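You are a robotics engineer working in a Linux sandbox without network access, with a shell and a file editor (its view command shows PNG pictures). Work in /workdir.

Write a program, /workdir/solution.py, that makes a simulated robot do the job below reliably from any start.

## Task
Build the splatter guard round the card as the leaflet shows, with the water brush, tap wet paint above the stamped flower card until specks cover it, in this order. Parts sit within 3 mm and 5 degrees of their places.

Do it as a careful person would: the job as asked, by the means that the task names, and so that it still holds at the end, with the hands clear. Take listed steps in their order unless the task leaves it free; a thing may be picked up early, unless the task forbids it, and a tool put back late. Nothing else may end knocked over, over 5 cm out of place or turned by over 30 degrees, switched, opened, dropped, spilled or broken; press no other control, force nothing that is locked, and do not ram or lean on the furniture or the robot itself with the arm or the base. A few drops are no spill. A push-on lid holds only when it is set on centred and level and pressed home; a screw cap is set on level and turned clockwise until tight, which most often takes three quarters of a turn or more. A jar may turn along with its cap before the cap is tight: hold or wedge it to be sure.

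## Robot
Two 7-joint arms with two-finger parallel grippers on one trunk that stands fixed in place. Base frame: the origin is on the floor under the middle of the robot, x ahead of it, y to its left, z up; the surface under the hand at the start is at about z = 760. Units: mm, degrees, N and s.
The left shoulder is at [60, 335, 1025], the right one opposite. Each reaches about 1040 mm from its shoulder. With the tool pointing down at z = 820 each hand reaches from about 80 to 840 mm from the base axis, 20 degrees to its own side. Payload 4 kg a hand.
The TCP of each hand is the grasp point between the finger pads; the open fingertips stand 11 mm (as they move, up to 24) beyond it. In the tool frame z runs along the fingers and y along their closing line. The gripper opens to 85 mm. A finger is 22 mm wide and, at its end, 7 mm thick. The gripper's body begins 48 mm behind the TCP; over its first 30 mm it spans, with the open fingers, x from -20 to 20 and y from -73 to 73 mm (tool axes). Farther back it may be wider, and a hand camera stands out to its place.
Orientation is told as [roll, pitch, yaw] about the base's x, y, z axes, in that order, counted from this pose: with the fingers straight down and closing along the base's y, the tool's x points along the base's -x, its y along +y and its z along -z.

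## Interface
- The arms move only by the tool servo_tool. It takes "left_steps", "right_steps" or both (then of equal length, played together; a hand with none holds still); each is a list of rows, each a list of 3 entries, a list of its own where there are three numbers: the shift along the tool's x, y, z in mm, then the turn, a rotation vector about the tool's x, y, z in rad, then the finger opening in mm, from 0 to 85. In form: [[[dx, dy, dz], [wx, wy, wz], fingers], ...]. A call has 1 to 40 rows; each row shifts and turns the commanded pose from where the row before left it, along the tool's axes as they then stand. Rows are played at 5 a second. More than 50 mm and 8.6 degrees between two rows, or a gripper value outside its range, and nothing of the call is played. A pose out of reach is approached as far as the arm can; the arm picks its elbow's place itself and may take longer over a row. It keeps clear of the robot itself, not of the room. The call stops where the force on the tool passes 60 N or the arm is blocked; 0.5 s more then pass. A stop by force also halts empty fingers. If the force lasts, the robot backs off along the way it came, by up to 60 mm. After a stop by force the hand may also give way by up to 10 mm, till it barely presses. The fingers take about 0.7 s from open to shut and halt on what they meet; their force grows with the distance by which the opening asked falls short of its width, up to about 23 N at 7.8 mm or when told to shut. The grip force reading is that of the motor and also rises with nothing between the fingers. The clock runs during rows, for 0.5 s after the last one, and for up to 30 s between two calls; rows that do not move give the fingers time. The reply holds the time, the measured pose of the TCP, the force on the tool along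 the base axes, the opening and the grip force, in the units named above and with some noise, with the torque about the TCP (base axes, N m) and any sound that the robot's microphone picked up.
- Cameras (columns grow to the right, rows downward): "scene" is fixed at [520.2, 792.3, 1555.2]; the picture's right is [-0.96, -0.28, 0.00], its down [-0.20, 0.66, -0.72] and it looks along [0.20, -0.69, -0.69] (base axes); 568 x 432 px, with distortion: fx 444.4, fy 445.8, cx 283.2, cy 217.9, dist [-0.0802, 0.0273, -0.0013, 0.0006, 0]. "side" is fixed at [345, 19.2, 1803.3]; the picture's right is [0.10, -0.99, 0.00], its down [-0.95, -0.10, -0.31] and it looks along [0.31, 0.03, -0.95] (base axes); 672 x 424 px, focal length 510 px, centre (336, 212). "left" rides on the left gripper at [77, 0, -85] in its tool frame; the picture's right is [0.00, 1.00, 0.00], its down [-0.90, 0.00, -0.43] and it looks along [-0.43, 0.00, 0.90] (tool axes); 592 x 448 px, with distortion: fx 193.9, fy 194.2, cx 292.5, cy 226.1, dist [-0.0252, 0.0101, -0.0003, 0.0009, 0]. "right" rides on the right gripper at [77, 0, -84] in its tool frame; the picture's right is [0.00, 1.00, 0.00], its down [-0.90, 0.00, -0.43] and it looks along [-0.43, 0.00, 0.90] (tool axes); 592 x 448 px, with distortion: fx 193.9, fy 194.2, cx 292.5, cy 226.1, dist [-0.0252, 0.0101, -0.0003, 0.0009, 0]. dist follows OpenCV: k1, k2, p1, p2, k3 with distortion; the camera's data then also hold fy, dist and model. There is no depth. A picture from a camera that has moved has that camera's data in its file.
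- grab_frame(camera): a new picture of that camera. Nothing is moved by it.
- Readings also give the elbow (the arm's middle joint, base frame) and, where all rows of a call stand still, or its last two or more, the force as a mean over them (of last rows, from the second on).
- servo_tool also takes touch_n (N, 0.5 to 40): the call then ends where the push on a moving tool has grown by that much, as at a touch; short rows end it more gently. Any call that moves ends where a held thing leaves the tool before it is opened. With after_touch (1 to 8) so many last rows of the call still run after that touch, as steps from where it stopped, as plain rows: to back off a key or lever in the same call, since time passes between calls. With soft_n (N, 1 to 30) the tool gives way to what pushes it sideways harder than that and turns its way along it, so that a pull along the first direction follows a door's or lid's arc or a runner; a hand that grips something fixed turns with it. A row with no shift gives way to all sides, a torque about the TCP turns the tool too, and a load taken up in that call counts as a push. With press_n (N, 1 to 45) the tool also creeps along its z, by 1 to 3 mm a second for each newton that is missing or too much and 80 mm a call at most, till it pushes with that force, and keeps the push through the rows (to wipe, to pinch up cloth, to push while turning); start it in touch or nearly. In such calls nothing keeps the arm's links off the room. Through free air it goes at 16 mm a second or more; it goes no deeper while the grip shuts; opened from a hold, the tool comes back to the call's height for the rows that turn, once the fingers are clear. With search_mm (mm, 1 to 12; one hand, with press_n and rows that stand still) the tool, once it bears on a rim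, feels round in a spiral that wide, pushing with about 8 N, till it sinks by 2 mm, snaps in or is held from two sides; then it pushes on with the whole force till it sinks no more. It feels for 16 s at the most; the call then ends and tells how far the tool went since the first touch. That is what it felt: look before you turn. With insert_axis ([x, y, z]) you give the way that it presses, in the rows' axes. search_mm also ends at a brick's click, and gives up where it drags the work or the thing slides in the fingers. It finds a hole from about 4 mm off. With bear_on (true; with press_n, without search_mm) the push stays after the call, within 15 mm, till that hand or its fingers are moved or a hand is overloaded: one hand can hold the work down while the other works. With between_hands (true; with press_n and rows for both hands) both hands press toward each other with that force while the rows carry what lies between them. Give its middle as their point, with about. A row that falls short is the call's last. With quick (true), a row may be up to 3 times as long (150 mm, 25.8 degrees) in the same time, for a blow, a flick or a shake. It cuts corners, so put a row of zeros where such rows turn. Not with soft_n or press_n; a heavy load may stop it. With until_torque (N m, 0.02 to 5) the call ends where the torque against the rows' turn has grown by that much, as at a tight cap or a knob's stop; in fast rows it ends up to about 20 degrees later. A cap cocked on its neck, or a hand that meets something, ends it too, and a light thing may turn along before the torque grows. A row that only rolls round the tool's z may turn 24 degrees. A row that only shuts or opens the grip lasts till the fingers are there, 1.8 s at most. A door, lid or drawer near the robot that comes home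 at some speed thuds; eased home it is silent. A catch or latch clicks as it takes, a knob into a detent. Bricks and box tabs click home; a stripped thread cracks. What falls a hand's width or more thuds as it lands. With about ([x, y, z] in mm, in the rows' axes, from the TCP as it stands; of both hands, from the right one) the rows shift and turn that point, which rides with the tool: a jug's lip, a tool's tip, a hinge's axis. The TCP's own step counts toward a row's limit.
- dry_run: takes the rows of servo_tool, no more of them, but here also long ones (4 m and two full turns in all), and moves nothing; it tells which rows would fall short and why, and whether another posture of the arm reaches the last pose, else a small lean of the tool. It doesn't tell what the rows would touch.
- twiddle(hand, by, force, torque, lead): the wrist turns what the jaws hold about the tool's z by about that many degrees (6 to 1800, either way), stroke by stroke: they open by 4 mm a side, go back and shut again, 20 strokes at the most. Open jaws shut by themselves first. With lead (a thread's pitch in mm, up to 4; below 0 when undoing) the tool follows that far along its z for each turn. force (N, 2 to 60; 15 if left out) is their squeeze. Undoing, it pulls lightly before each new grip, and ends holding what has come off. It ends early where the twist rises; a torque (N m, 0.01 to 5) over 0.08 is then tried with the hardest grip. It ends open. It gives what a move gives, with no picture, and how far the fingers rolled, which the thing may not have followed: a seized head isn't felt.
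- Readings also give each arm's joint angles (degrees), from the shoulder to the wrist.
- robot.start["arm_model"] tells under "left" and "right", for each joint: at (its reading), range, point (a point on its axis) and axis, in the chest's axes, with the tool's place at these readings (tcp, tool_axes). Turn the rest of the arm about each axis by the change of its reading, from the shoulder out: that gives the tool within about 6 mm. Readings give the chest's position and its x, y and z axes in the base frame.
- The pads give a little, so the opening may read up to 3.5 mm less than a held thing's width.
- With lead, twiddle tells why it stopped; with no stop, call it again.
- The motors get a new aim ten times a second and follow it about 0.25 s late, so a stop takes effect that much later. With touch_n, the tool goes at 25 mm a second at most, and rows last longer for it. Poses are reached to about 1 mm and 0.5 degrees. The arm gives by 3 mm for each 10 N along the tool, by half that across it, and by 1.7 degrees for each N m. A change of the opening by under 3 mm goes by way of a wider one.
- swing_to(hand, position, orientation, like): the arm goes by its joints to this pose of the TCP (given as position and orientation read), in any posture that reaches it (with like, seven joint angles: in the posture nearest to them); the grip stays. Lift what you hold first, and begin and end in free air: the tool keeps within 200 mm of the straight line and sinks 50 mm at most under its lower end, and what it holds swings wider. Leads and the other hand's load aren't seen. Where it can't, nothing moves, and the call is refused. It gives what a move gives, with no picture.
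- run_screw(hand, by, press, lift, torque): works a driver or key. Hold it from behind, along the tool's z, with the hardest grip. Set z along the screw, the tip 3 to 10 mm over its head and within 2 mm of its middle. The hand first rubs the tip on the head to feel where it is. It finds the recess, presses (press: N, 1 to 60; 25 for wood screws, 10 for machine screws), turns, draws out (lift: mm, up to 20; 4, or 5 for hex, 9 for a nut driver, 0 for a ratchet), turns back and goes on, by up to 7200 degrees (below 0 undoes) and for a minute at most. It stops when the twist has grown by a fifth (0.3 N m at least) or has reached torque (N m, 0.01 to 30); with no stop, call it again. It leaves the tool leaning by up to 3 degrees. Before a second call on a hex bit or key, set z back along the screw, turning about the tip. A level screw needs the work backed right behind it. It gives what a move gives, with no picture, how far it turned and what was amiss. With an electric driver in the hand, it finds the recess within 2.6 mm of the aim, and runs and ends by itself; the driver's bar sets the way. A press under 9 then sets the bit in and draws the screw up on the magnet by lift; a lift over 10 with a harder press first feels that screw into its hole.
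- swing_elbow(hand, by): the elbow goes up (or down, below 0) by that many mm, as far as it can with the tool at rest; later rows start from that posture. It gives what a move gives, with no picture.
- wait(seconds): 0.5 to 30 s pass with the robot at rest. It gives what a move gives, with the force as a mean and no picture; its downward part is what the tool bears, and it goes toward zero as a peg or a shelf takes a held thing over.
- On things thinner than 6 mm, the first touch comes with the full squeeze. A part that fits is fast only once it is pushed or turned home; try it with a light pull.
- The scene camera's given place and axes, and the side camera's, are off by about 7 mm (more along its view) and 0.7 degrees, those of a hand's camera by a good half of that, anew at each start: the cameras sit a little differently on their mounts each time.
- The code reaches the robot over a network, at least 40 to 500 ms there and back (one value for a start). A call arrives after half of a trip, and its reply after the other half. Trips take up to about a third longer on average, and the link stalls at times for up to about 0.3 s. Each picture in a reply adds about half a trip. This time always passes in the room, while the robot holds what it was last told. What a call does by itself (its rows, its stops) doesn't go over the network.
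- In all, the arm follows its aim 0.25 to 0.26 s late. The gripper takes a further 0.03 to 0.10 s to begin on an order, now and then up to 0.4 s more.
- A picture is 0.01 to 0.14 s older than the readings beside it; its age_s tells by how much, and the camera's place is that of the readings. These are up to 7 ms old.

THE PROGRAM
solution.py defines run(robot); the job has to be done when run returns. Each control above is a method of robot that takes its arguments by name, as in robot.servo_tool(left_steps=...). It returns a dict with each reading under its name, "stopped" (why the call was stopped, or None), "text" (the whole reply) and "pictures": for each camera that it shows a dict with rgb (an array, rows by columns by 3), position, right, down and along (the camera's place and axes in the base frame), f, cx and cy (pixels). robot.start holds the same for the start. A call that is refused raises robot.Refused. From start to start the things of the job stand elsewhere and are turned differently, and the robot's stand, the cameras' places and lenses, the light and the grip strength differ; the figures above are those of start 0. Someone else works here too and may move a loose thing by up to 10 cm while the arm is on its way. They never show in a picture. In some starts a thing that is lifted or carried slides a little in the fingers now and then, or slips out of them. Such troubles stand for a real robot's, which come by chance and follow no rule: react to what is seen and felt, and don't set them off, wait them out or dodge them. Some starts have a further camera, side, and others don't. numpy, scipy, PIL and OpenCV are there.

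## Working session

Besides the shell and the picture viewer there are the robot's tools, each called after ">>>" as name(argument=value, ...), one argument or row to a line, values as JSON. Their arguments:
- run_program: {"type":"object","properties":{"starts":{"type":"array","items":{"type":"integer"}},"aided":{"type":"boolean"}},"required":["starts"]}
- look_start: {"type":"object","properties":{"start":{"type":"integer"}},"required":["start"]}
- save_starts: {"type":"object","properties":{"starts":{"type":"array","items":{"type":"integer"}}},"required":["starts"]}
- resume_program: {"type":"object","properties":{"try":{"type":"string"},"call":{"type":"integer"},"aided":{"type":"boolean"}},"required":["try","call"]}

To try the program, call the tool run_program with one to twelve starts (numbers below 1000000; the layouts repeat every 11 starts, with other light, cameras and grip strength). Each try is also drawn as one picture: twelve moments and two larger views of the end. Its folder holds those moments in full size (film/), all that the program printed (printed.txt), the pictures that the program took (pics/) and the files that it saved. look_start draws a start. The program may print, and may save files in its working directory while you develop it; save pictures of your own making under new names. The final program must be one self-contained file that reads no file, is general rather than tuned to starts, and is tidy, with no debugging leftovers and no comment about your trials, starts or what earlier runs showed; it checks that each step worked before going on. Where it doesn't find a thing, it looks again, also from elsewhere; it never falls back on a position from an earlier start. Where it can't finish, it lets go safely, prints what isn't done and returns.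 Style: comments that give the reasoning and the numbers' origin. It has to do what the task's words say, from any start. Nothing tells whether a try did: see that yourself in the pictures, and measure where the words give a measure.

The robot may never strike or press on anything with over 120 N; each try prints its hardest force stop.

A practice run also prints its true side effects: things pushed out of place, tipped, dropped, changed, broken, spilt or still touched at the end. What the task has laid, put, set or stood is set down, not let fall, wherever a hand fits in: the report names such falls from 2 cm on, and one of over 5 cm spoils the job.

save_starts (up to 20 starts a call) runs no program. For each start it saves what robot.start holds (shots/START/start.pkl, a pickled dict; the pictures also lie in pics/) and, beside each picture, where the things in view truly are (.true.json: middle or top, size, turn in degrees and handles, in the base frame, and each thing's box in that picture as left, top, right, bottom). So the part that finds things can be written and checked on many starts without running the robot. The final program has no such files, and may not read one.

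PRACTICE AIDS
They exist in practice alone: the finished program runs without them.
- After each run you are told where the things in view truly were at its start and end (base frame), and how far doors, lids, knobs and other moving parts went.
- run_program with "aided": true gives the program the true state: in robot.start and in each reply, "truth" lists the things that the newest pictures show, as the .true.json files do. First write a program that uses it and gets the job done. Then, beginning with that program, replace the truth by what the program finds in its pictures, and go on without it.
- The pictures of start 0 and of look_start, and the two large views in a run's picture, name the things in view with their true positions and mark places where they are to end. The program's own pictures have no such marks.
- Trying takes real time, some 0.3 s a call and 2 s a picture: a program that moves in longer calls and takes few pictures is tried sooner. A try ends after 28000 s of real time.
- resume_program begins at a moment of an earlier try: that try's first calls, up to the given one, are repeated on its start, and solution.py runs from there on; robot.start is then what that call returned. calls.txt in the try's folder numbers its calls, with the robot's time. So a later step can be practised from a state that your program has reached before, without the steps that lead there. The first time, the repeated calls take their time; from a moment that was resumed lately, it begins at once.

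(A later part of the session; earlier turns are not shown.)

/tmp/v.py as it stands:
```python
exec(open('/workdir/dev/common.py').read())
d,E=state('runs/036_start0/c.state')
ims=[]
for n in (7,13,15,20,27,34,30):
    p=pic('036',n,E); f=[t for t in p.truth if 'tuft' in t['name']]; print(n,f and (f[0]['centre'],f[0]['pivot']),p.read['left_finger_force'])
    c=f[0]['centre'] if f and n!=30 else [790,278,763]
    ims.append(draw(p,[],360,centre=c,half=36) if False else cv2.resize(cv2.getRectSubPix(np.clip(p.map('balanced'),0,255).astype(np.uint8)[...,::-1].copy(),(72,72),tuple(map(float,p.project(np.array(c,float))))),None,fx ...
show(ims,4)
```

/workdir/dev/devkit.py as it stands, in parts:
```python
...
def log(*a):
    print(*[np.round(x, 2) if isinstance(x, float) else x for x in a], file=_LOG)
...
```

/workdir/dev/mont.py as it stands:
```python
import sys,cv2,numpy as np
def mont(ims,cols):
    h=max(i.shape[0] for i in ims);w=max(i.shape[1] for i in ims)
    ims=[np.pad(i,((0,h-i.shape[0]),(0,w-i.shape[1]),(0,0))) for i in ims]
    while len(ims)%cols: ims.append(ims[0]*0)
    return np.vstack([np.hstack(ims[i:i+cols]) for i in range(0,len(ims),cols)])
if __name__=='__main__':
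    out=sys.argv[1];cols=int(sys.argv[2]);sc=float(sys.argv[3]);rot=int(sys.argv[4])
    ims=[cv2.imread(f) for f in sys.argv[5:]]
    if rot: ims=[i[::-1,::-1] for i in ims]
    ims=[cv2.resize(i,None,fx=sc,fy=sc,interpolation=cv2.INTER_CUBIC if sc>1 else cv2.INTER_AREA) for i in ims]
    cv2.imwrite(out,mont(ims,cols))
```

```bash
cd /workdir; cat src/50_arms.py; sed -n 60,115p src/10_geom.py
```

```text
# ---------------------------------------------------------------- moving the arms

HOLD = None                 # in a list of waypoints: a row that stands still
REST = [HOLD, HOLD]         # lets the arm come to rest, so that its reading fits the next picture
OTHER = {"left": "right", "right": "left"}
UPPER_ARM, FOREARM = 421.0, 314.0       # from the arm model
USUAL_POSTURE = [-25, 11, 0, 103, 0, 56, 0]     # elbow up, wrist bent down, the rolling joints mid-range


def middle_twist(hand, T):
    """The twist that has the last joint mid-range: the forearm's heading, elbow a little outward."""
    return heading(T[:3, 3] - WRIST * T[:3, 2] - SHOULDER[hand]) + (-20 if hand == "left" else 20)


def unwound(hand, T, last_joint=0.0):
    """The pose's twist, give or take whole turns, that goes best with this angle of the last joint."""
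    near = middle_twist(hand, T) + (-last_joint if hand == "left" else last_joint)
    return near + wrap(lean_and_twist(T)[1] - near)


def strain(hand, T):
    """How awkward a tool pose is for the arm: about 0 if easy, over 1 near a joint's end."""
    wrist = T[:3, 3] - WRIST * T[:3, 2] - SHOULDER[hand]
    d = np.linalg.norm(wrist)
    if not 270 < d < 728 or wrist[0] < 60:
        return 100.0
    along = (UPPER_ARM ** 2 - FOREARM ** 2 + d ** 2) / (2 * d)
    w = wrist / d
    up = unit(Z - w * w[2])
    swing = np.radians([-50, -25, 0, 25, 50])[:, None]
    elbow = along * w + np.sqrt(UPPER_ARM ** 2 - along ** 2) * (np.cos(swing) * up + np.sin(swing) * np.cross(w, up))
    bend = np.degrees(np.arccos(np.clip(unit(wrist - elbow) @ T[:3, 2], -1, 1))).min()     # joint 6 ends at 117
    twist = abs(wrap(lean_and_twist(T)[1] - middle_twist(hand, T)))                           # joint 7 at 175
    ends = np.array([(d - 620) / 95, (400 - d) / 105, (bend - 70) / 40, (twist - 50) / 105])
    return float(np.maximum(ends, 0).max() ** 3)


class Arms:
    """Turns lists of waypoints into servo rows. A waypoint is a pose, a finger opening or HOLD."""

    def __init__(self, robot):
        self.robot, self.last = robot, robot.start
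        self.eyes = {hand: Eye() for hand in OTHER}
        self.order = {hand: min(85.0, self.opening(hand)) for hand in OTHER}
        self.aim, self.twist = {}, {}
        self.came_from = {hand: self.measured(hand) for hand in OTHER}
        for hand in OTHER:
            self.resync(hand)

    def measured(self, hand):
        axes = Rotation.from_euler("xyz", self.last[hand + "_orientation"], degrees=True).as_matrix()
        return pose(self.last[hand + "_position"], axes @ np.diag([-1.0, 1.0, -1.0]))

    def opening(self, hand):
        return max(float(self.last[hand + "_gripper_width"]), 0.0)

    def force(self, hand):
        return np.array(self.last[hand + "_force"], float)

    def wrist_bend(self, hand):
        return self.last[hand + "_joint angles"][5]

    def path(self, hand, way, step=45.0, swing=8.0):
        """Pose, twist and opening along the waypoints, at most `step` mm and `swing` degrees apart."""
        path = [(self.aim[hand], self.twist[hand], self.order[hand])]
        for goal in way:
            T, twist, opening = path[-1]
            if np.ndim(goal) == 0:
                path.append((T, twist, opening if goal is HOLD else float(goal)))
                continue
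            (lean, now), (new_lean, new) = lean_and_twist(T), lean_and_twist(goal)
            now = twist + wrap(now - twist)
            by = wrap(new - now) if abs(wrap(new - now)) < 12 else unwound(hand, goal) - now
            n = int(np.ceil(max(apart(T, goal)[0] / step, np.hypot(np.linalg.norm(new_lean - lean), by) / swing, 1)))
            while True:
                shares = np.arange(1, n + 1) / n
                poses = [leaning(T[:3, 3] + f * (goal - T)[:3, 3], lean + f * (new_lean - lean), now + f * by) for f in shares]
                if max(apart(a, b)[1] for a, b in zip([T] + poses, poses)) <= swing + 0.3:
                    break
                n += 1
            path += [(U, now + f * by, opening) for U, f in zip(poses, shares)]
        return path

    @staticmethod
    def rows(path):
        steps = [as_nudge(inv(a[0]) @ b[0]) for a, b in zip(path, path[1:])]
        return [[s[:3].tolist(), np.radians(s[3:]).tolist(), end[2]] for s, end in zip(steps, path[1:])]

    def go_both(self, ways, step=45.0, swing=8.0, **options):
        """Play the hands' waypoints together; returns why they were stopped, or None."""
        plans, self.came_from = {}, {hand: self.measured(hand) for hand in OTHER}
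        for hand, way in ways.items():
            path = self.path(hand, way, step, swing)
            plans[hand] = self.rows(path)
            self.aim[hand], self.twist[hand], self.order[hand] = path[-1]
        count = max(map(len, plans.values()))
        for hand, rows in plans.items():
            rows += [[[0, 0, 0], [0, 0, 0], self.order[hand]]] * (count - len(rows))
        for first in range(0, count, 40):
            self.last = self.robot.servo_tool(**{h + "_steps": rows[first:first + 40] for h, rows in plans.items()}, **options)
            if self.last["stopped"]:
                break
        if self.last["stopped"] or "out of reach" in self.last["text"]:
            for hand in plans:
                self.resync(hand)
        elif not options:
            # Each move ends some 0.7 mm off at random, and the sum of the rows drifts: follow the mean.
            for hand in plans:
                if len(ways[hand]) > 1 and ways[hand][-1] is HOLD and np.linalg.norm(self.force(hand)) < 2.5:
                    self.aim[hand] = self.aim[hand] @ nudge(0.35 * as_nudge(inv(self.aim[hand]) @ self.measured(hand)))
        return self.last["stopped"]

    def go(self, hand, *way, **options):
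        return self.go_both({hand: way}, **options)

    def resync(self, hand):
        """Count the next steps from where the tool is, not from where it was sent."""
        forearm, bend, roll = self.last[hand + "_joint angles"][4:]
        self.aim[hand] = self.measured(hand)
        # With the wrist bent the other way, the forearm's roll undoes part of the last joint's.
        self.twist[hand] = unwound(hand, self.aim[hand], roll + forearm * (bend < 0))

    def step(self, hand, by, *after, **options):
        return self.go(hand, shift(*by) @ self.aim[hand], *after, **options)

    def touch(self, hand, by, newtons, speed=6.0):
        """Move until something pushes back; a stop comes 0.25 s late, so the speed sets the overshoot."""
        start = self.aim[hand]
        stopped = self.step(hand, by, step=speed / 5, touch_n=newtons)
        if stopped:     # the robot leaves its aim on the line, as far along as the tool got
            self.aim[hand] = shift(*(unit(by) * (unit(by) @ (self.measured(hand) - start)[:3, 3]))) @ start
        return stopped is not None

    def raise_elbow(self, hand, by=150):
        with contextlib.suppress(self.robot.Refused):
            self.last = self.robot.swing_elbow(hand=hand, by=by)
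            self.resync(hand)

    def untangle(self, hand):
        """Swing an arm that is far from its usual posture back into it; returns whether it could."""
        if np.abs(np.subtract(self.last[hand + "_joint angles"], USUAL_POSTURE))[:6].max() > 45:
            try:
                self.last = self.robot.swing_to(hand=hand, position=list(self.last[hand + "_position"]),
                                                orientation=list(self.last[hand + "_orientation"]), like=USUAL_POSTURE)
            except self.robot.Refused:
                return False
            self.resync(hand)
        return True

    def look(self, hand):
        data = self.robot.grab_frame(camera=hand)["pictures"][hand]
        hands = [(self.measured(hand), finger_boxes(self.opening(hand))),
                 (self.measured(OTHER[hand]), hand_boxes(self.opening(OTHER[hand]), 4))]
        return Picture(data, self.eyes[hand], self.opening(hand), hands, self.measured(hand) @ CAMERA)


def viewing(target, distance, tilt=0.0, toward=0.0, twist=0.0):
    """The tool pose with this lean and twist whose camera looks at the target from that far."""
    T = tool((0, 0, 0), tilt, toward, twist)
    return shift(*(target - apply(T @ CAMERA, [0, 0, distance]))) @ T


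def gap(T, boxes, points):
    """The least distance from the points to boxes that stand at pose T; below 0 where one is inside."""
    local = apply(inv(T), points)
    local = local[((local > boxes[:, 0].min(0) - 40) & (local < boxes[:, 1].max(0) + 40)).all(1)].astype(np.float32)
    least = 40.0
    for low, high in boxes.astype(np.float32):
        out = np.maximum(low - local, local - high)
        out = out[(out[:, 0] < least) & (out[:, 1] < least) & (out[:, 2] < least)]
        if len(out):
            least = min(least, (np.linalg.norm(np.maximum(out, 0), axis=1) + np.minimum(out.max(1), 0)).min())
    return float(least)


def lowest(T, boxes):
    return float((T[2, 3] + np.minimum(boxes[:, 0] * T[2, :3], boxes[:, 1] * T[2, :3]).sum(1)).min())

    return pose(-T[:3, :3].T @ T[:3, 3], T[:3, :3].T)


def apply(T, points):
    return np.asarray(points, float) @ T[:3, :3].T + T[:3, 3]


def heading(v):
    return np.degrees(np.arctan2(v[1], v[0]))


def bearing(degrees):
    return np.array([np.cos(np.radians(degrees)), np.sin(np.radians(degrees)), 0.0])


def wrap(degrees, period=360.0):
    return (degrees + period / 2) % period - period / 2


def angle(a, b):
    return np.degrees(np.arccos(np.clip(unit(a) @ unit(b), -1, 1)))


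def apart(A, B):
    """Distance and angle between two poses."""
    v = as_nudge(inv(A) @ B)
    return np.linalg.norm(v[:3]), np.linalg.norm(v[3:])


# A tool pose is told by its lean from straight down and its twist about the
# upright. Twist 0 has the camera on the far side, which is the middle of the
# last joint's range; moves that keep the twist continuous never wind it up.
DOWN = pose(axes=np.diag([1.0, -1.0, -1.0]))


def leaning(place, lean, twist):
    return shift(*place) @ nudge(np.r_[0, 0, 0, lean[0], lean[1], 0]) @ turn(Z, twist) @ DOWN


def tool(place, tilt=0.0, toward=0.0, twist=0.0):
    """The pose whose fingers point `tilt` off straight down, to the heading `toward`."""
    return leaning(place, tilt * bearing(toward - 90), twist)


def lean_and_twist(T):
    lean = unit(np.cross(-Z, T[:3, 2])) * angle(-Z, T[:3, 2])
    upright = Rotation.from_rotvec(-np.radians(lean)).apply(T[:3, 0].copy())
    return lean[:2], heading(upright)


def jaws(place, along, closing):
    """The tool pose with the fingers along one direction, closing along another."""
    z = unit(along)
    y = unit(closing - z * (z @ closing))
    return pose(place, np.column_stack([np.cross(y, z), y, z]))
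```

```bash
cd /workdir; cat dev/t_creep.py; cat > dev/t_c2.py <<'E'
import glob,re,numpy as np
for d in sorted(glob.glob('runs/079_*')):
    R=[l.split()[1:-1] for l in open(d+'/log.txt') if l.startswith('DATA')]
    R=np.array(R,float)
    print(d,len(R))
    print('  ',' '.join(f"{r[1]:.1f}:{r[10]-r[6]:+.0f}" for r in R))
E
python3 dev/t_c2.py; ls runs/079_start218; cat runs/079_start218/printed.txt | tail -5; grep -l "left the" runs/07[3-7]_*/log.txt
```

```text
import re,glob,numpy as np,collections,sys
np.set_printoptions(precision=1,suppress=True,linewidth=170)
R=[]
for d in sorted(sum((glob.glob(f'/workdir/runs/{a}_start*') for a in sys.argv[1:]),[])):
    try: L=open(d+'/log.txt').read().split('\n')
    except: continue
    b=None;o=[]
    for l in L:
        if l.startswith('  pinch left'): light=float(l.split()[2]); 
        n=[float(x) for x in re.findall(r'-?\d+\.?\d*',l)]
        if l.startswith('  before') : b=n if len(n)==7 else None
        if l.startswith('  after') and b and len(n)==7:
            R.append((light,b[6],n[0],b[2],n[1]-b[0],n[3]-b[2],n[6]-b[5])); o.append(f'{light:.1f}/{(b[6]+n[0])/2:.1f}:{n[3]-b[2]:.0f},{n[1]-b[0]:.0f}')
    if o: print(d.split('/')[-1],*o)
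R=np.array(R); F=(R[:,1]+R[:,2])/2
for lo,hi in ((0,3.5),(3.5,4.25),(4.25,5),(5,5.75),(5.75,6.5),(6.5,8),(8,20)):
    m=(F>=lo)&(F<hi)
    if m.any(): print(lo,hi,m.sum(),'dz mean',R[m,5].mean().round(1),'min',R[m,5].min().round(1),'max',R[m,5].max().round(1),'dx mean',R[m,4].mean().round(1),'max',R[m,4].max().round(1),'z before min',R[m,3].min())
runs/079_start215 42
   4.6:-4 4.1:-3 4.2:-3 5.1:-4 7.6:-1 8.5:-2 5.6:-3 4.8:-2 4.4:-5 4.2:-1 8.0:-0 7.8:-1 5.0:-2 5.1:-2 5.0:-2 4.8:-5 5.4:-3 5.4:-0 4.8:-5 4.6:+0 4.5:-1 7.8:-2 5.7:-1 5.6:-3 5.0:-2 4.6:-3 4.7:-4 5.2:-3 7.9:-2 7.8:-2 6.6:-2 6.3:-2 4.5:-3 4.9:-1 9.1:-1 8.7:-2 5.5:-1 5.7:-3 4.3:-2 5.5:-3 8.2:-2 8.3:-1
runs/079_start217 42
   4.0:-4 4.7:-3 4.3:-5 4.4:-3 5.3:-3 5.4:-1 4.4:-4 5.1:-5 4.6:-0 4.8:-3 7.6:-2 7.9:-0 4.9:-1 5.0:-1 4.7:-3 4.8:-2 8.1:-0 7.6:-1 5.4:-2 5.6:-3 6.6:-2 6.4:-1 8.7:-1 8.2:-1 5.1:-2 5.0:+1 5.4:-3 4.6:-3 8.0:-1 7.9:-2 5.9:-2 6.1:-1 4.8:-3 5.0:-2 8.4:-1 8.0:+1 5.5:-1 5.2:-3 4.1:-4 4.3:-2 8.6:+1 7.8:-1
runs/079_start218 12
   4.7:-6 4.5:-2 6.2:-2 6.2:-1 6.2:-2 5.4:-3 4.9:-6 6.0:-2 6.1:-3 6.7:-2 6.6:-3 6.6:-3
runs/079_start220 4
   4.1:-8 4.5:-6 5.7:-5 5.5:-2
runs/079_start221 38
   4.2:-4 4.8:-4 3.9:-7 6.2:-2 6.2:-2 4.6:-2 5.2:-4 4.1:-9 6.3:-1 6.5:-2 4.4:-4 4.5:-4 3.9:-6 3.3:-4 7.1:-2 6.7:-1 4.1:-3 4.4:-3 4.9:-2 4.2:-6 6.9:-2 6.7:-2 2.8:-6 6.4:-1 5.9:-2 7.1:-3 6.7:-1 4.4:-3 4.3:-3 3.4:-6 6.2:-2 6.5:-3 4.2:-3 3.9:-6 4.1:-5 3.9:-2 7.0:-1 6.4:-2
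runs/079_start222 5
   2.9:-6 3.6:-6 7.1:-4 4.5:-3 4.7:-2
calls.txt
film
film.png
log.txt
lost_198.state
p001.pkl
p002.pkl
p005.pkl
p006.pkl
p008.pkl
p009.pkl
p011.pkl
p012.pkl
p014.pkl
p015.pkl
p017.pkl
p018.pkl
p020.pkl
p021.pkl
p023.pkl
p024.pkl
p026.pkl
p028.pkl
p030.pkl
p032.pkl
p036.pkl
p044.pkl
p045.pkl
p060.pkl
p075.pkl
p082.pkl
p084.pkl
p085.pkl
p087.pkl
p093.pkl
p102.pkl
p104.pkl
p105.pkl
p107.pkl
p113.pkl
p120.pkl
p122.pkl
p123.pkl
p125.pkl
p130.pkl
p139.pkl
p141.pkl
p142.pkl
p147.pkl
p154.pkl
p156.pkl
p157.pkl
p159.pkl
p168.pkl
p175.pkl
p177.pkl
p178.pkl
p180.pkl
p186.pkl
p193.pkl
p195.pkl
p196.pkl
pics
printed.txt
solution.py
Mishap: the brush left the left hand.
runs/077_start217/log.txt
runs/077_start218/log.txt
runs/077_start219/log.txt
runs/077_start222/log.txt
```

```bash
cd /workdir; for s in 217 218 219 222; do echo == $s; grep -n -B2 "^MISHAP" runs/077_start$s/log.txt | cut -c1-330; done; echo; for d in runs/07[2-7]_*; do awk -v d=$d '/^  before/{print d,$0}' $d/log.txt; done | python3 -c "
import sys,re
for l in sys.stdin:
    n=[float(x) for x in re.findall(r'-?\d+\.\d*',l.split('before')[1])]
    if len(n)==7 and (abs(n[0])>3.5 or abs(n[2])>3): print(l.strip())
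" | head -50
```

```text
== 217
445-#260 t575.3  L16 [522.6, 466.9, 916.9] F[-1.2, 2.0, -1.0] w11.5 q[-73, 60, -34, 96, -46, 65, 111] e1238  {'stopped': 'stopped in row 13 (left hand): the held thing left the tool; the commanded '} 
446-#261 t576.5  L1 [523.7, 463.0, 918.0] F[0.2, -0.1, 0.5] w17.5   
447:MISHAP the brush left the left hand
--
676-  tap pose (-40, 125) 130
677-#410 t891.2  L10 [530.6, 514.2, 916.7] F[-0.2, -0.6, -0.8] w13.3 q[-68, 62, -22, 89, -54, 78, 127] e1229 R10 [579.5, 444.3, 901.6] F[0.9, -0.2, -0.2] w85.2 q[46, 81, -55, 53, -33, -50, -26] e1096   
678:MISHAP the hands were held up: out of reach
== 218
== 219
== 222
394-  refit rod [ 3.24  1.03 -0.34  0.03 -0.21 -0.29] 0.79 rival []
395-  sits bar [ 3.24  1.03 -0.34  0.03 -0.21 -0.29] 0.79 TRUE 
396:MISHAP the rod does not sit right
--
530-#308 t656.9  L15 [647.6, 282.3, 980.7] F[0.8, 1.4, -3.2] w11.3 q[-52, 56, -41, 104, -77, 48, 136] e1262 R15 [688.1, 212.0, 920.2] F[1.8, 0.0, 0.9] w85.3 q[22, 62, -36, 87, -16, -42, -60] e1226 {'quick': 1.0} {'stopped': 'stopped in row 9 (left hand): the held thing left the tool; the commanded p'} 
531-#309 t658.1  L1 [647.2, 282.0, 983.5] F[0.0, 0.3, -0.2] w17.2   
532:MISHAP the brush left the left hand
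```

```bash
cd /workdir; cat dev/t_gerr.py; grep -n "guard\|right sees\|=====\|lined\|sits" runs/077_start215/log.txt | cut -c1-150 | head -120
```

```text
import re,glob,numpy as np,collections,sys
np.set_printoptions(precision=2,suppress=True,linewidth=170)
V=lambda s:np.array(s.split(),float)
E=collections.defaultdict(list)
for d in sorted(glob.glob('/workdir/runs/07[2379]_start*')+glob.glob('/workdir/runs/08*_start*')):
    L=open(d+'/log.txt').read().split('\n'); home=None; step='';row=[]
    for l in L:
        if l.startswith('  found') and home is None:
            home=V(re.search(r'\[(.*?)\]',l)[1])[:2]; yaw=V(re.search(r'rpy\[(.*?)\]',l)[1])[2]; true=np.round((home-[776,179])/50)*50+[776,179]; h=home-true
        if l.startswith('====='): step=l[6:].split(' ')[-1] if 'load' not in l else 'check'
        if l.startswith('===== put'): step='check'
        if l.startswith('  guard ['): gv=V(re.search(r'\[(.*?)\]',l)[1]); g=gv[:2]+h
        if l.startswith('  right sees'):
            if float(l.split()[-1])>.35: r=g+V(re.search(r'\[(.*?)\]',l)[1])[:2]; E[step].append(np.r_[g,gv[5]+yaw,r]); row.append(r)
        if l.startswith('  sits bar'): step='check'
    if row: print(d[-12:],'home',h,yaw,'right mean',np.mean(row,0),'sd',np.std(row,0))
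for k,v in E.items(): v=np.array(v); print(k,len(v),'mean',v.mean(0),'sd',v.std(0),'avg sd',((v[:,:2]+v[:,3:])/2).std(0))
60:===== left post
75:  guard [ 1.38  1.48 -0.    0.   -0.    0.05] 0.82
76:  right sees [-0.08 -0.86 -0.69] 0.73
92:  lined up [ 0.81 -0.66  0.53]
94:  lined up [ 0.57 -0.6   0.54]
98:  guard [ 1.33  1.42 -0.    0.   -0.   -0.12] 0.63
99:  right sees [-0.02 -0.86 -0.58] 0.86
101:  sits left post [-0.4  -0.43  0.27  0.31 -0.3  -0.13] 0.76 TRUE 
102:===== right post
117:  guard [ 1.44 -0.15 -0.   -0.   -0.   -0.03] 0.79
118:  right sees [0.18 0.1  0.09] 0.92
125:  lined up [ 0.63 -0.55  0.6 ]
127:  lined up [-0.09 -0.24  1.  ]
132:  guard [ 1.16 -0.4  -0.01 -0.   -0.   -0.16] 0.69
133:  right sees [-0.4   0.37 -0.05] 0.48
135:  sits right post [ 0.91  0.56 -0.8  -0.2   0.02  0.13] 0.92 TRUE 
136:===== back
164:  guard [ 2.54  0.53 -0.01  0.   -0.    0.11] 0.82
165:  right sees [-1.19 -0.39 -0.72] 0.81
181:  guard [ 1.63 -0.19 -0.02  0.   -0.    0.13] 0.8
182:  right sees [-0.57 -0.33 -0.82] 0.66
184:  sits back [-0.11 -0.03 -0.32 -0.11  0.5  -0.35] 0.77 TRUE 
185:===== left side
201:  guard [-0.29  0.85 -0.03  0.   -0.   -0.07] 0.67
202:  right sees [ 1.22 -1.48 -0.46] 0.65
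211:  guard [-0.65  0.49 -0.04  0.   -0.01  0.18] 0.54
212:  right sees [ 1.09 -1.28 -0.3 ] 0.66
214:  lined up [-3.61  0.59  4.55]
216:  lined up [-0.89 -0.43  1.12]
218:  lined up [ 0.35 -0.33  0.83]
222:  guard [-0.35  0.43 -0.06  0.01 -0.01  0.1 ] 0.65
223:  right sees [ 0.92 -1.25 -0.33] 0.67
225:  sits left side [ 0.56  0.18  0.52  0.65  0.03 -0.02] 0.8 TRUE 
226:===== right side
243:  guard [ 0.09 -0.52 -0.06  0.   -0.01 -0.15] 0.7
244:  right sees [ 0.49 -0.53  0.09] 0.7
254:  guard [-0.87 -0.04 -0.08  0.01 -0.01 -0.14] 0.55
255:  right sees [ 1.17 -0.61  0.27] 0.58
257:  lined up [-2.03 -0.1   4.32]
259:  lined up [-0.4   0.21  0.92]
263:  guard [-0.34 -0.14 -0.09  0.   -0.01 -0.04] 0.65
264:  right sees [ 0.83 -0.52 -0.06] 0.63
266:  sits right side [ 1.11  0.33 -0.56 -0.01 -0.54 -0.01] 0.83 TRUE 
267:===== top
295:  guard [ 0.7  -0.26 -0.09  0.   -0.01  0.12] 0.56
296:  right sees [ 0.09  0.16 -0.22] 0.64
303:  lined up [ 2.71 -0.33 -0.34]
305:  lined up [ 0.89 -0.06 -0.36]
307:  lined up [-0.22 -0.63  0.24]
309:  lined up [0.18 0.47 0.44]
313:  guard [ 0.72 -0.84 -0.09  0.01 -0.01 -0.06] 0.64
314:  right sees [0.07 0.04 0.36] 0.59
316:  sits top [ 0.6  -1.09 -1.59 -0.24  0.31 -0.35] 0.92 TRUE 
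317:===== bar
331:  guard [-0.95 -1.31 -0.11  0.   -0.02  0.32] 0.75
332:  right sees [0. 0. 0.] 0.0
344:  guard [-2.2  -2.84 -0.13  0.   -0.02  0.05] 0.53
345:  right sees [0. 0. 0.] 0.0
347:  lined up [0.24 0.49 3.43]
349:  lined up [ 0.07 -0.04  0.39]
353:  guard [-1.54 -2.7  -0.14  0.   -0.02  0.22] 0.72
354:  right sees [0. 0. 0.] 0.0
356:  sits bar [ 1.93  0.08 -0.94  0.04 -0.24 -0.25] 0.92 TRUE 
361:  guard [ 0.54 -0.83 -0.14  0.   -0.02 -0.22] 0.84
362:  right sees [-0.07 -0.11  0.1 ] 0.73
364:  sits left post [ 0.27 -0.31  0.33  0.26  0.55 -0.3 ] 0.49 TRUE 
366:  sits right post [ 0.5   0.32  0.06 -0.13  0.23 -0.06] 0.71 TRUE 
368:  sits back [ 0.   -0.42  0.03 -0.05  0.02  0.09] 0.98 TRUE 
370:  sits left side [-1.64 -0.27  0.32  0.01 -0.04 -0.06] 0.78 TRUE 
372:  sits right side [-1.2   0.84  0.59 -0.17  0.43 -0.23] 0.78 TRUE 
374:  sits top [ 0.77 -0.45 -0.94  0.    0.06 -0.03] 0.95 TRUE 
376:  sits bar [-1.12  1.74  0.1  -0.04  0.95  0.1 ] 0.85 TRUE 
402:===== load 0 True
463:===== load 1 False
503:===== load 2 False
541:===== load 3 False
579:===== load 4 False
616:===== load 5 True
680:===== load 6 False
718:===== load 7 True
778:===== put back
810:  guard [ 0.45 -0.76 -0.15  0.   -0.02 -0.13] 0.79
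811:  right sees [ 0.45 -0.25  0.27] 0.7
813:  sits left post [ 0.11 -0.79  0.45  0.32  0.48 -0.21] 0.5 TRUE 
815:  sits right post [ 0.39  0.21 -0.07  0.    0.16 -0.23] 0.73 TRUE 
817:  sits back [ 0.    0.18 -0.04  0.02  0.01 -0.02] 1.0 TRUE 
819:  sits left side [-1.31 -0.29  0.45  0.08  0.07 -0.01] 0.76 TRUE 
821:  sits right side [-1.38  0.79  0.09 -0.08  0.08 -0.17] 0.79 TRUE 
823:  sits top [ 0.63 -0.66 -0.84 -0.63 -0.    0.  ] 0.97 TRUE 
825:  sits bar [-1.07  1.68  0.09  0.06  0.75  0.12] 0.84 TRUE 
```

```bash
cd /workdir; cat dev/common.py; cat dev/devkit.py | sed -n 1,56p; cat dev/main_f.py; ls runs/077_start215 | head -30
```

```text
import pickle,time,sys,glob,os
sys.path.insert(0,'/workdir/dev')
from mont import mont
for _f in sorted(glob.glob('/workdir/src/[1-8]*.py')): exec(compile(open(_f).read(),_f,'exec'))
np.set_printoptions(precision=2,suppress=True,linewidth=170)
def readpose(r,h): return pose(r[h+'_position'],Rotation.from_euler('xyz',r[h+'_orientation'],degrees=True).as_matrix()@np.diag([-1,1,-1.]))
def oldpic(f,eye):
    r=pickle.load(open(f,'rb'));h=list(r['pictures'])[0]
    if 'read' in r: return Picture(r['pictures'][h],eye,r['read'][h+'_gripper_width'],[(readpose(r['read'],k),hand_boxes(max(0,r['read'][k+'_gripper_width']),4)[:(-5 if k==h else 99)]) for k in SHOULDER],readpose(r['read'],h)@CAMERA)
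    p=Picture(r['pictures'][h],eye,85);p.hands=[(p.stated@inv(CAMERA),finger_boxes(85))];return p
def draw(p,items,size=360,others=(),pad=12,centre=None,half=None):
    q=np.vstack([p.project(apply(T,s.edges[:,:3])) for s,T in items])
    q=np.clip(q,0,[591,447]);c=(q.min(0)+q.max(0))/2;r=(q.max(0)-q.min(0)).max()/2+pad
    if centre is not None: c=p.project(np.array(centre,float));r=half
    k=size/(2*r);M=np.array([[k,0,-(c[0]-r)*k],[0,k,-(c[1]-r)*k]])
    im=cv2.warpAffine(np.clip(p.balanced(),0,255).astype(np.uint8)[...,::-1].copy(),M,(size,size),flags=cv2.INTER_CUBIC)
    for s,T in items:
        e,o=edges_in_view(s,T,p,others)
        for a,kind in zip(p.project(apply(T,e[:,:3]))@M[:,:2].T+M[:,2],e[:,12]): cv2.circle(im,(int(a[0]*8),int(a[1]*8)),7,(0,0,255) if kind!=2 else (0,255,0),-1,cv2.LINE_AA,3)
    return im
def log(*a): print(*[np.round(x, 2) if isinstance(x, float) else x for x in a])
def brief(T): return f"{np.round(T[:3,3],1)} rpy{np.round(Rotation.from_matrix(T[:3,:3]).as_euler('xyz',degrees=True),1)}"
def state(f):
    d=pickle.load(open(f,'rb')); E={h:Eye() for h in OTHER}
    for h in E: E[h].mount,E[h].gain=d['eyes'][h]
    return d,E
def pic(run,n,E):
    f=glob.glob(f'/workdir/runs/{run}*/p{n:03d}.pkl')[0]; r=pickle.load(open(f,'rb')); p=oldpic(f,E[list(r['pictures'])[0]]); p.truth=r.get('truth'); p.read=r['read']; return p
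def show(ims,cols,name='a'):
    f=f'/workdir/view/{name}.png'
    if os.path.exists(f): os.remove(f)
    cv2.imwrite(f,mont(ims,cols))
class Fake:
    def __init__(s,read): s.start=read; s.n=0
def job(statefile,read,src='/workdir/dev/job_a.py'):
    exec(open(src).read(),globals()); j=Job(Fake(read)); j.restore(statefile); return j
def survey_data(n,run='052'):
    R=f'{run}_start{n}'; d,E=state(f'/workdir/runs/{R}/a.state'); P={h:[] for h in OTHER}; tr={}
    for f in sorted(glob.glob(f'/workdir/runs/{R}/p*.pkl'))[2:]:
        p=pic(R,int(os.path.basename(f)[1:-4]),E); P['left' if p.eye is E['left'] else 'right'].append(p)
        for t in p.truth: tr[t['name'],tuple(np.round(np.array(t['centre'])/8))]=t
    return d,P,list(tr.values())
def eyes_of(R):
    f=f'/workdir/runs/{R}/eyes.state'
    if not os.path.exists(f):
        E={h:Eye() for h in OTHER}; P={h:[] for h in OTHER}; rail=None
        fs=sorted(glob.glob(f'/workdir/runs/{R}/p*.pkl'))
        for g in fs[2:16]:
            p=pic(R,int(os.path.basename(g)[1:-4]),E); P['left' if p.eye is E['left'] else 'right'].insert(0,p)
            rail=([t['centre'] for t in p.truth if 'rail' in t['name']]+[rail])[0]
        for h,m in (('left',(-190,80,0)),('right',(-190,-130,0))): E[h].balance(P[h]); calibrate(P[h],np.add(rail,m))
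        pickle.dump(dict(eyes={h:(e.mount,e.gain) for h,e in E.items()}),open(f,'wb'))
    return state(f)[1]

# ==== development only ====
import pickle, time, os
np.set_printoptions(precision=2, suppress=True, linewidth=200)
_LOG = open('log.txt', 'w', buffering=1)
def log(*a):
    print(*[np.round(x, 2) if isinstance(x, float) else x for x in a], file=_LOG)
def brief(T):
    return f"{np.round(T[:3,3],1)} rpy{np.round(Rotation.from_matrix(T[:3,:3]).as_euler('xyz',degrees=True),1)}"
class Spy:
    """logs calls, keeps pictures and the newest truth"""
    def __init__(s, robot):
        s.r, s.start, s.Refused, s.n, s.truth = robot, robot.start, robot.Refused, 0, robot.start.get('truth')
        s.seen = {}; s.read = robot.start; s.c0 = time.process_time()
    def __getattr__(s, name):
        def call(**kw):
            cpu = time.process_time() - s.c0
            try: r = getattr(s.r, name)(**kw)
            except s.Refused as e: log('REFUSED',name,e); raise
            s.n += 1
            s.truth = r.get('truth', s.truth)
            for nm in {t['name'] for t in s.truth or []}: s.seen[nm]=[t for t in s.truth if t['name']==nm]
            if 't' in r:
                s.read = r
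                hs = [h for h in OTHER if h + '_steps' in kw or kw.get('hand') == h] or ['left']
                extra = {k: str(v)[:75 if k=='stopped' else 200] for k, v in r.items() if not k.startswith(('stopped in', 'left_', 'right_', 'chest', 'left joints', 'right joints')) and k not in ('text', 't', 'truth', 'pictures') and v}
                log(f"#{s.n+BASE} t{r['t']}", name if name != 'servo_tool' else '', *[f"{h[0].upper()}{len(kw.get(h+'_steps',[]))} {r[h+'_position']} F{r[h+'_force']} w{r[h+'_gripper_width']}" + (f" q{np.round(r[h+'_joint angles']).astype(int).tolist()} e{r[h+'_elbow'][2]:.0f}" if len(kw.get(h+'_steps',[]))>7 and 'touch_n' not in kw else '') for h in hs], {k: (np.round(np.array(v,float),2).tolist()) for k, v in kw.items() if 'steps' not in k and k!='hand'} or '', extra or '', f'cpu{cpu:.1f}' if cpu > 1 else '')
            elif name == 'grab_frame':
                pickle.dump(dict(r, read={k: v for k, v in s.read.items() if k not in ('pictures', 'truth')}), open(f'p{s.n+BASE:03d}.pkl', 'wb'))
                log(f"#{s.n+BASE} pic {kw['camera']}", f'cpu{cpu:.1f}' if cpu > 1 else '')
            elif 'fall short' in r['text']: log(f'#{s.n}', r['text'])
            s.c0 = time.process_time()
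            return r
        return call
    def true(s, word):
        return [(t['centre'], t.get('yaw'), t.get('tilt'), t.get('foot_top_z'), t.get('now')) for t in s.truth or [] if word in t['name']]
def save(s,name):
    ix=lambda t: None if t is None else s.things.index(t)
    pickle.dump(dict(eyes={h:(e.mount,e.gain) for h,e in s.eyes.items()},things=[dict(vars(t),shape=t.shape.name,grasp=t.grasp and tuple(t.grasp)) for t in s.things],
        refs={k:ix(v) for k,v in vars(s).items() if isinstance(v,Thing)},placed={k:ix(t) for k,t in s.placed.items()},
        rest={k:v for k,v in vars(s).items() if k not in ('robot','last','eyes','things','placed') and not isinstance(v,Thing)},read={k:v for k,v in s.last.items() if k not in('pictures','truth')}),open(f'{name}_{s.robot.n+BASE}.state','wb')); log('SAVED',name,'call',s.robot.n+BASE)
def restore(s,f):
    global BASE
    BASE=int(f.split('_')[-1][:-6])
    d=pickle.load(open(f,'rb')); sh={x.name:x for x in globals().values() if isinstance(x,Shape)}
    for h,e in s.eyes.items(): e.mount,e.gain=d['eyes'][h]
    for v in d['things']:
        t=s.add(None,None); vars(t).update(v,shape=sh[v['shape']],grasp=v['grasp'] and Grasp(*v['grasp']))
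    vars(s).update(d['rest']); vars(s).update({k:s.things[i] for k,i in d['refs'].items()}); s.placed={k:s.things[i] for k,i in d['placed'].items()}
BASE=0
def true_error(s,name):
    tr=getattr(s.robot,'seen',{}); w={POST:'post',SHORT:'short',LONG:'long',BRACE:'brace',ROD:'rod'}[STEPS[name][0]]
    r=tr.get('green guard rail'); c=[t for k,v in tr.items() if w in k for t in v]
    if not(r and c): return ''
    R=level(*r[0]['centre'][:2],777,r[0]['yaw']+90); e=[(apply(inv(R),t['centre'])-PLACES[name][:3,3]-[0,0,1.5*(w=='post')],t['yaw'],t.get('tilt')) for t in c]
    return *min(e,key=lambda x:np.linalg.norm(x[0])),r[0]['centre']
import traceback
_run=run
def run(robot):
    try: _run(Spy(robot))
    except Exception: log(traceback.format_exc()); raise
back_75.state
bar_186.state
calls.txt
card270.png
card296.png
card320.png
card344.png
card367.png
card409.png
card433.png
card473.png
film
film.png
left_post_32.state
left_side_109.state
load_229.state
load_270.state
load_296.state
load_320.state
load_344.state
load_367.state
load_409.state
load_433.state
log.txt
new270.npy
new296.npy
new320.npy
new344.npy
new367.npy
new409.npy
```

```bash
cd /workdir; sed -n 317,362p runs/077_start215/log.txt | cut -c1-210; cat dev/v.py; python3 dev/t_gerr.py | tail -12
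```

```text
===== bar
SAVED bar call 186
plan rod 0.63 [('[-15.4   0.   15.5] rpy[180.  40. 180.]', 26)]
#187 t384.0  R14 [449.8, -479.8, 998.1] F[-0.3, -1.0, 0.3] w85.1 q[6, 13, 36, 105, -15, 57, 97] e1436   cpu1.1
#188 t389.0  L18 [527.9, -239.6, 840.7] F[-0.4, 0.0, -0.2] w25.9 q[69, 60, 10, 61, 38, 49, 94] e1236   
#189 pic left 
  refit rod [ 1.05  0.05  0.03  0.    0.04 -0.05] 0.87 rival []
#190 t390.6  L2 [538.3, -237.9, 830.5] F[0.0, 0.3, -0.3] w25.9   
#191 t393.2  L10 [564.1, -238.2, 801.1] F[-0.5, 0.1, 0.4] w25.9 {'touch_n': 8.0}  
#192 t394.7  L2 [564.1, -238.3, 801.1] F[-0.1, 0.0, -0.6] w9.9   
#193 t396.5  L6 [564.2, -238.0, 842.9] F[0.3, -0.4, 1.0] w9.9   
#194 t401.2  L19 [595.9, 214.9, 887.6] F[0.7, 0.2, -0.5] w9.9 q[41, 56, 24, 64, 17, 81, 61] e1260   
#195 pic left 
#196 pic right 
  guard [-0.95 -1.31 -0.11  0.   -0.02  0.32] 0.75
  right sees [0. 0. 0.] 0.0
  refit rod [ 0.64 -0.19 -0.73 -0.   -0.22  0.15] 0.78 rival []
#197 t404.2  L6 [593.3, 210.9, 858.5] F[-0.5, 0.5, -0.5] w9.9   
#198 t406.3  L8 [593.8, 210.3, 854.6] F[-0.1, -0.5, 0.4] w9.9 {'touch_n': 4.0} {'stopped': 'stopped in row 7 (left hand): the force on the tool changed by as much as w'} 
  peck 0 0 [-0.04  0.45 -1.52]
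#199 t407.3  L2 [594.6, 210.3, 860.4] F[-0.8, 0.0, -0.1] w9.9   
#200 t410.0  L10 [594.0, 209.4, 848.2] F[-0.3, -1.0, -0.1] w9.9 {'touch_n': 4.0}  
  peck 0 0 [ 0.19 -0.45 -7.92]
#201 t411.2  L3 [593.8, 210.6, 842.0] F[-0.2, 1.3, 0.2] w9.9 {'touch_n': 5.0}  
  down [-0.05  0.75  3.88]
#202 pic left 
#203 pic right 
  guard [-2.2  -2.84 -0.13  0.   -0.02  0.05] 0.53
  right sees [0. 0. 0.] 0.0
  refit rod [ 0.14 -0.04 -0.38 -0.01 -0.51 -0.06] 0.8 rival []
  lined up [0.24 0.49 3.43]
#204 t413.5  L3 [593.7, 210.3, 839.2] F[0.1, 0.1, -0.6] w9.9   
  lined up [ 0.07 -0.04  0.39]
#205 t416.3  L9 [592.9, 178.9, 878.6] F[-1.0, -0.3, 0.3] w25.6 q[43, 58, 24, 59, 15, 84, 60] e1247   
#206 pic left 
#207 pic right 
  guard [-1.54 -2.7  -0.14  0.   -0.02  0.22] 0.72
  right sees [0. 0. 0.] 0.0
  refit rod [ 1.93  0.08 -0.94  0.04 -0.24 -0.25] 0.92 rival []
  sits bar [ 1.93  0.08 -0.94  0.04 -0.24 -0.25] 0.92 TRUE 
#208 t421.9  L18 [618.8, 226.2, 944.2] F[-0.1, 0.1, -0.6] w85.0 q[36, 24, 27, 116, -16, 4, 1] e1406   
#209 t425.8  R16 [656.7, 47.7, 913.9] F[-0.8, 1.1, 0.1] w85.1 q[9, 53, -5, 94, -104, 53, 146] e1280   
#210 pic left 
#211 pic right 
  guard [ 0.54 -0.83 -0.14  0.   -0.02 -0.22] 0.84
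  right sees [-0.07 -0.11  0.1 ] 0.73
import pickle,sys,cv2,numpy as np
ims=[]
for a in sys.argv[1:]:
    if '_' in a: d=a; continue
    r=pickle.load(open(f'/workdir/runs/{d}/p{int(a):03d}.pkl','rb'))
    im=np.ascontiguousarray(np.array(list(r['pictures'].values())[0]['rgb'],np.uint8)[...,::-1]); cv2.putText(im,a,(5,20),0,.7,(0,255,255),2); ims.append(im)
n=2 if len(ims) in(2,4) else 3
while len(ims)%n and len(ims)>1: ims.append(ims[0]*0)
cv2.imwrite('/workdir/view/a.png',np.vstack([np.hstack(ims[i:i+n]) for i in range(0,len(ims),n)]))
077_start218 home [ 0.5 -0.3] 0.0 right mean [-0.09  0.19] sd [0.28 0.28]
077_start219 home [ 0.2 -0.6] -0.1 right mean [-0.31 -0.1 ] sd [0.26 0.33]
077_start220 home [0.2 0.3] 0.1 right mean [-0.08  0.13] sd [0.29 0.38]
077_start221 home [-0.2 -0.6] -0.2 right mean [-0.04 -0.29] sd [0.34 0.52]
077_start222 home [ 0.4 -0.1] 0.0 right mean [ 0.26 -0.07] sd [0.3  0.43]
077_start223 home [0.4 0.1] 0.1 right mean [-0.33 -0.03] sd [0.3  0.27]
post 93 mean [ 0.24 -0.04 -0.07  0.12  0.05] sd [0.39 0.65 0.21 0.36 0.38] avg sd [0.32 0.49]
back 46 mean [ 0.01 -0.15  0.04 -0.05 -0.12] sd [0.56 0.51 0.27 0.41 0.46] avg sd [0.41 0.39]
side 134 mean [-0.32 -0.09 -0.05 -0.17 -0.32] sd [0.55 0.42 0.14 0.37 0.37] avg sd [0.42 0.33]
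top 48 mean [-0.16 -0.3  -0.02 -0.04 -0.29] sd [0.33 0.45 0.19 0.34 0.49] avg sd [0.3  0.42]
bar 47 mean [-0.14 -0.45 -0.07 -0.04 -0.28] sd [0.83 0.73 0.31 0.49 0.62] avg sd [0.63 0.65]
check 46 mean [ 0.12 -0.25 -0.1   0.14 -0.2 ] sd [0.55 0.46 0.18 0.42 0.51] avg sd [0.46 0.43]
```

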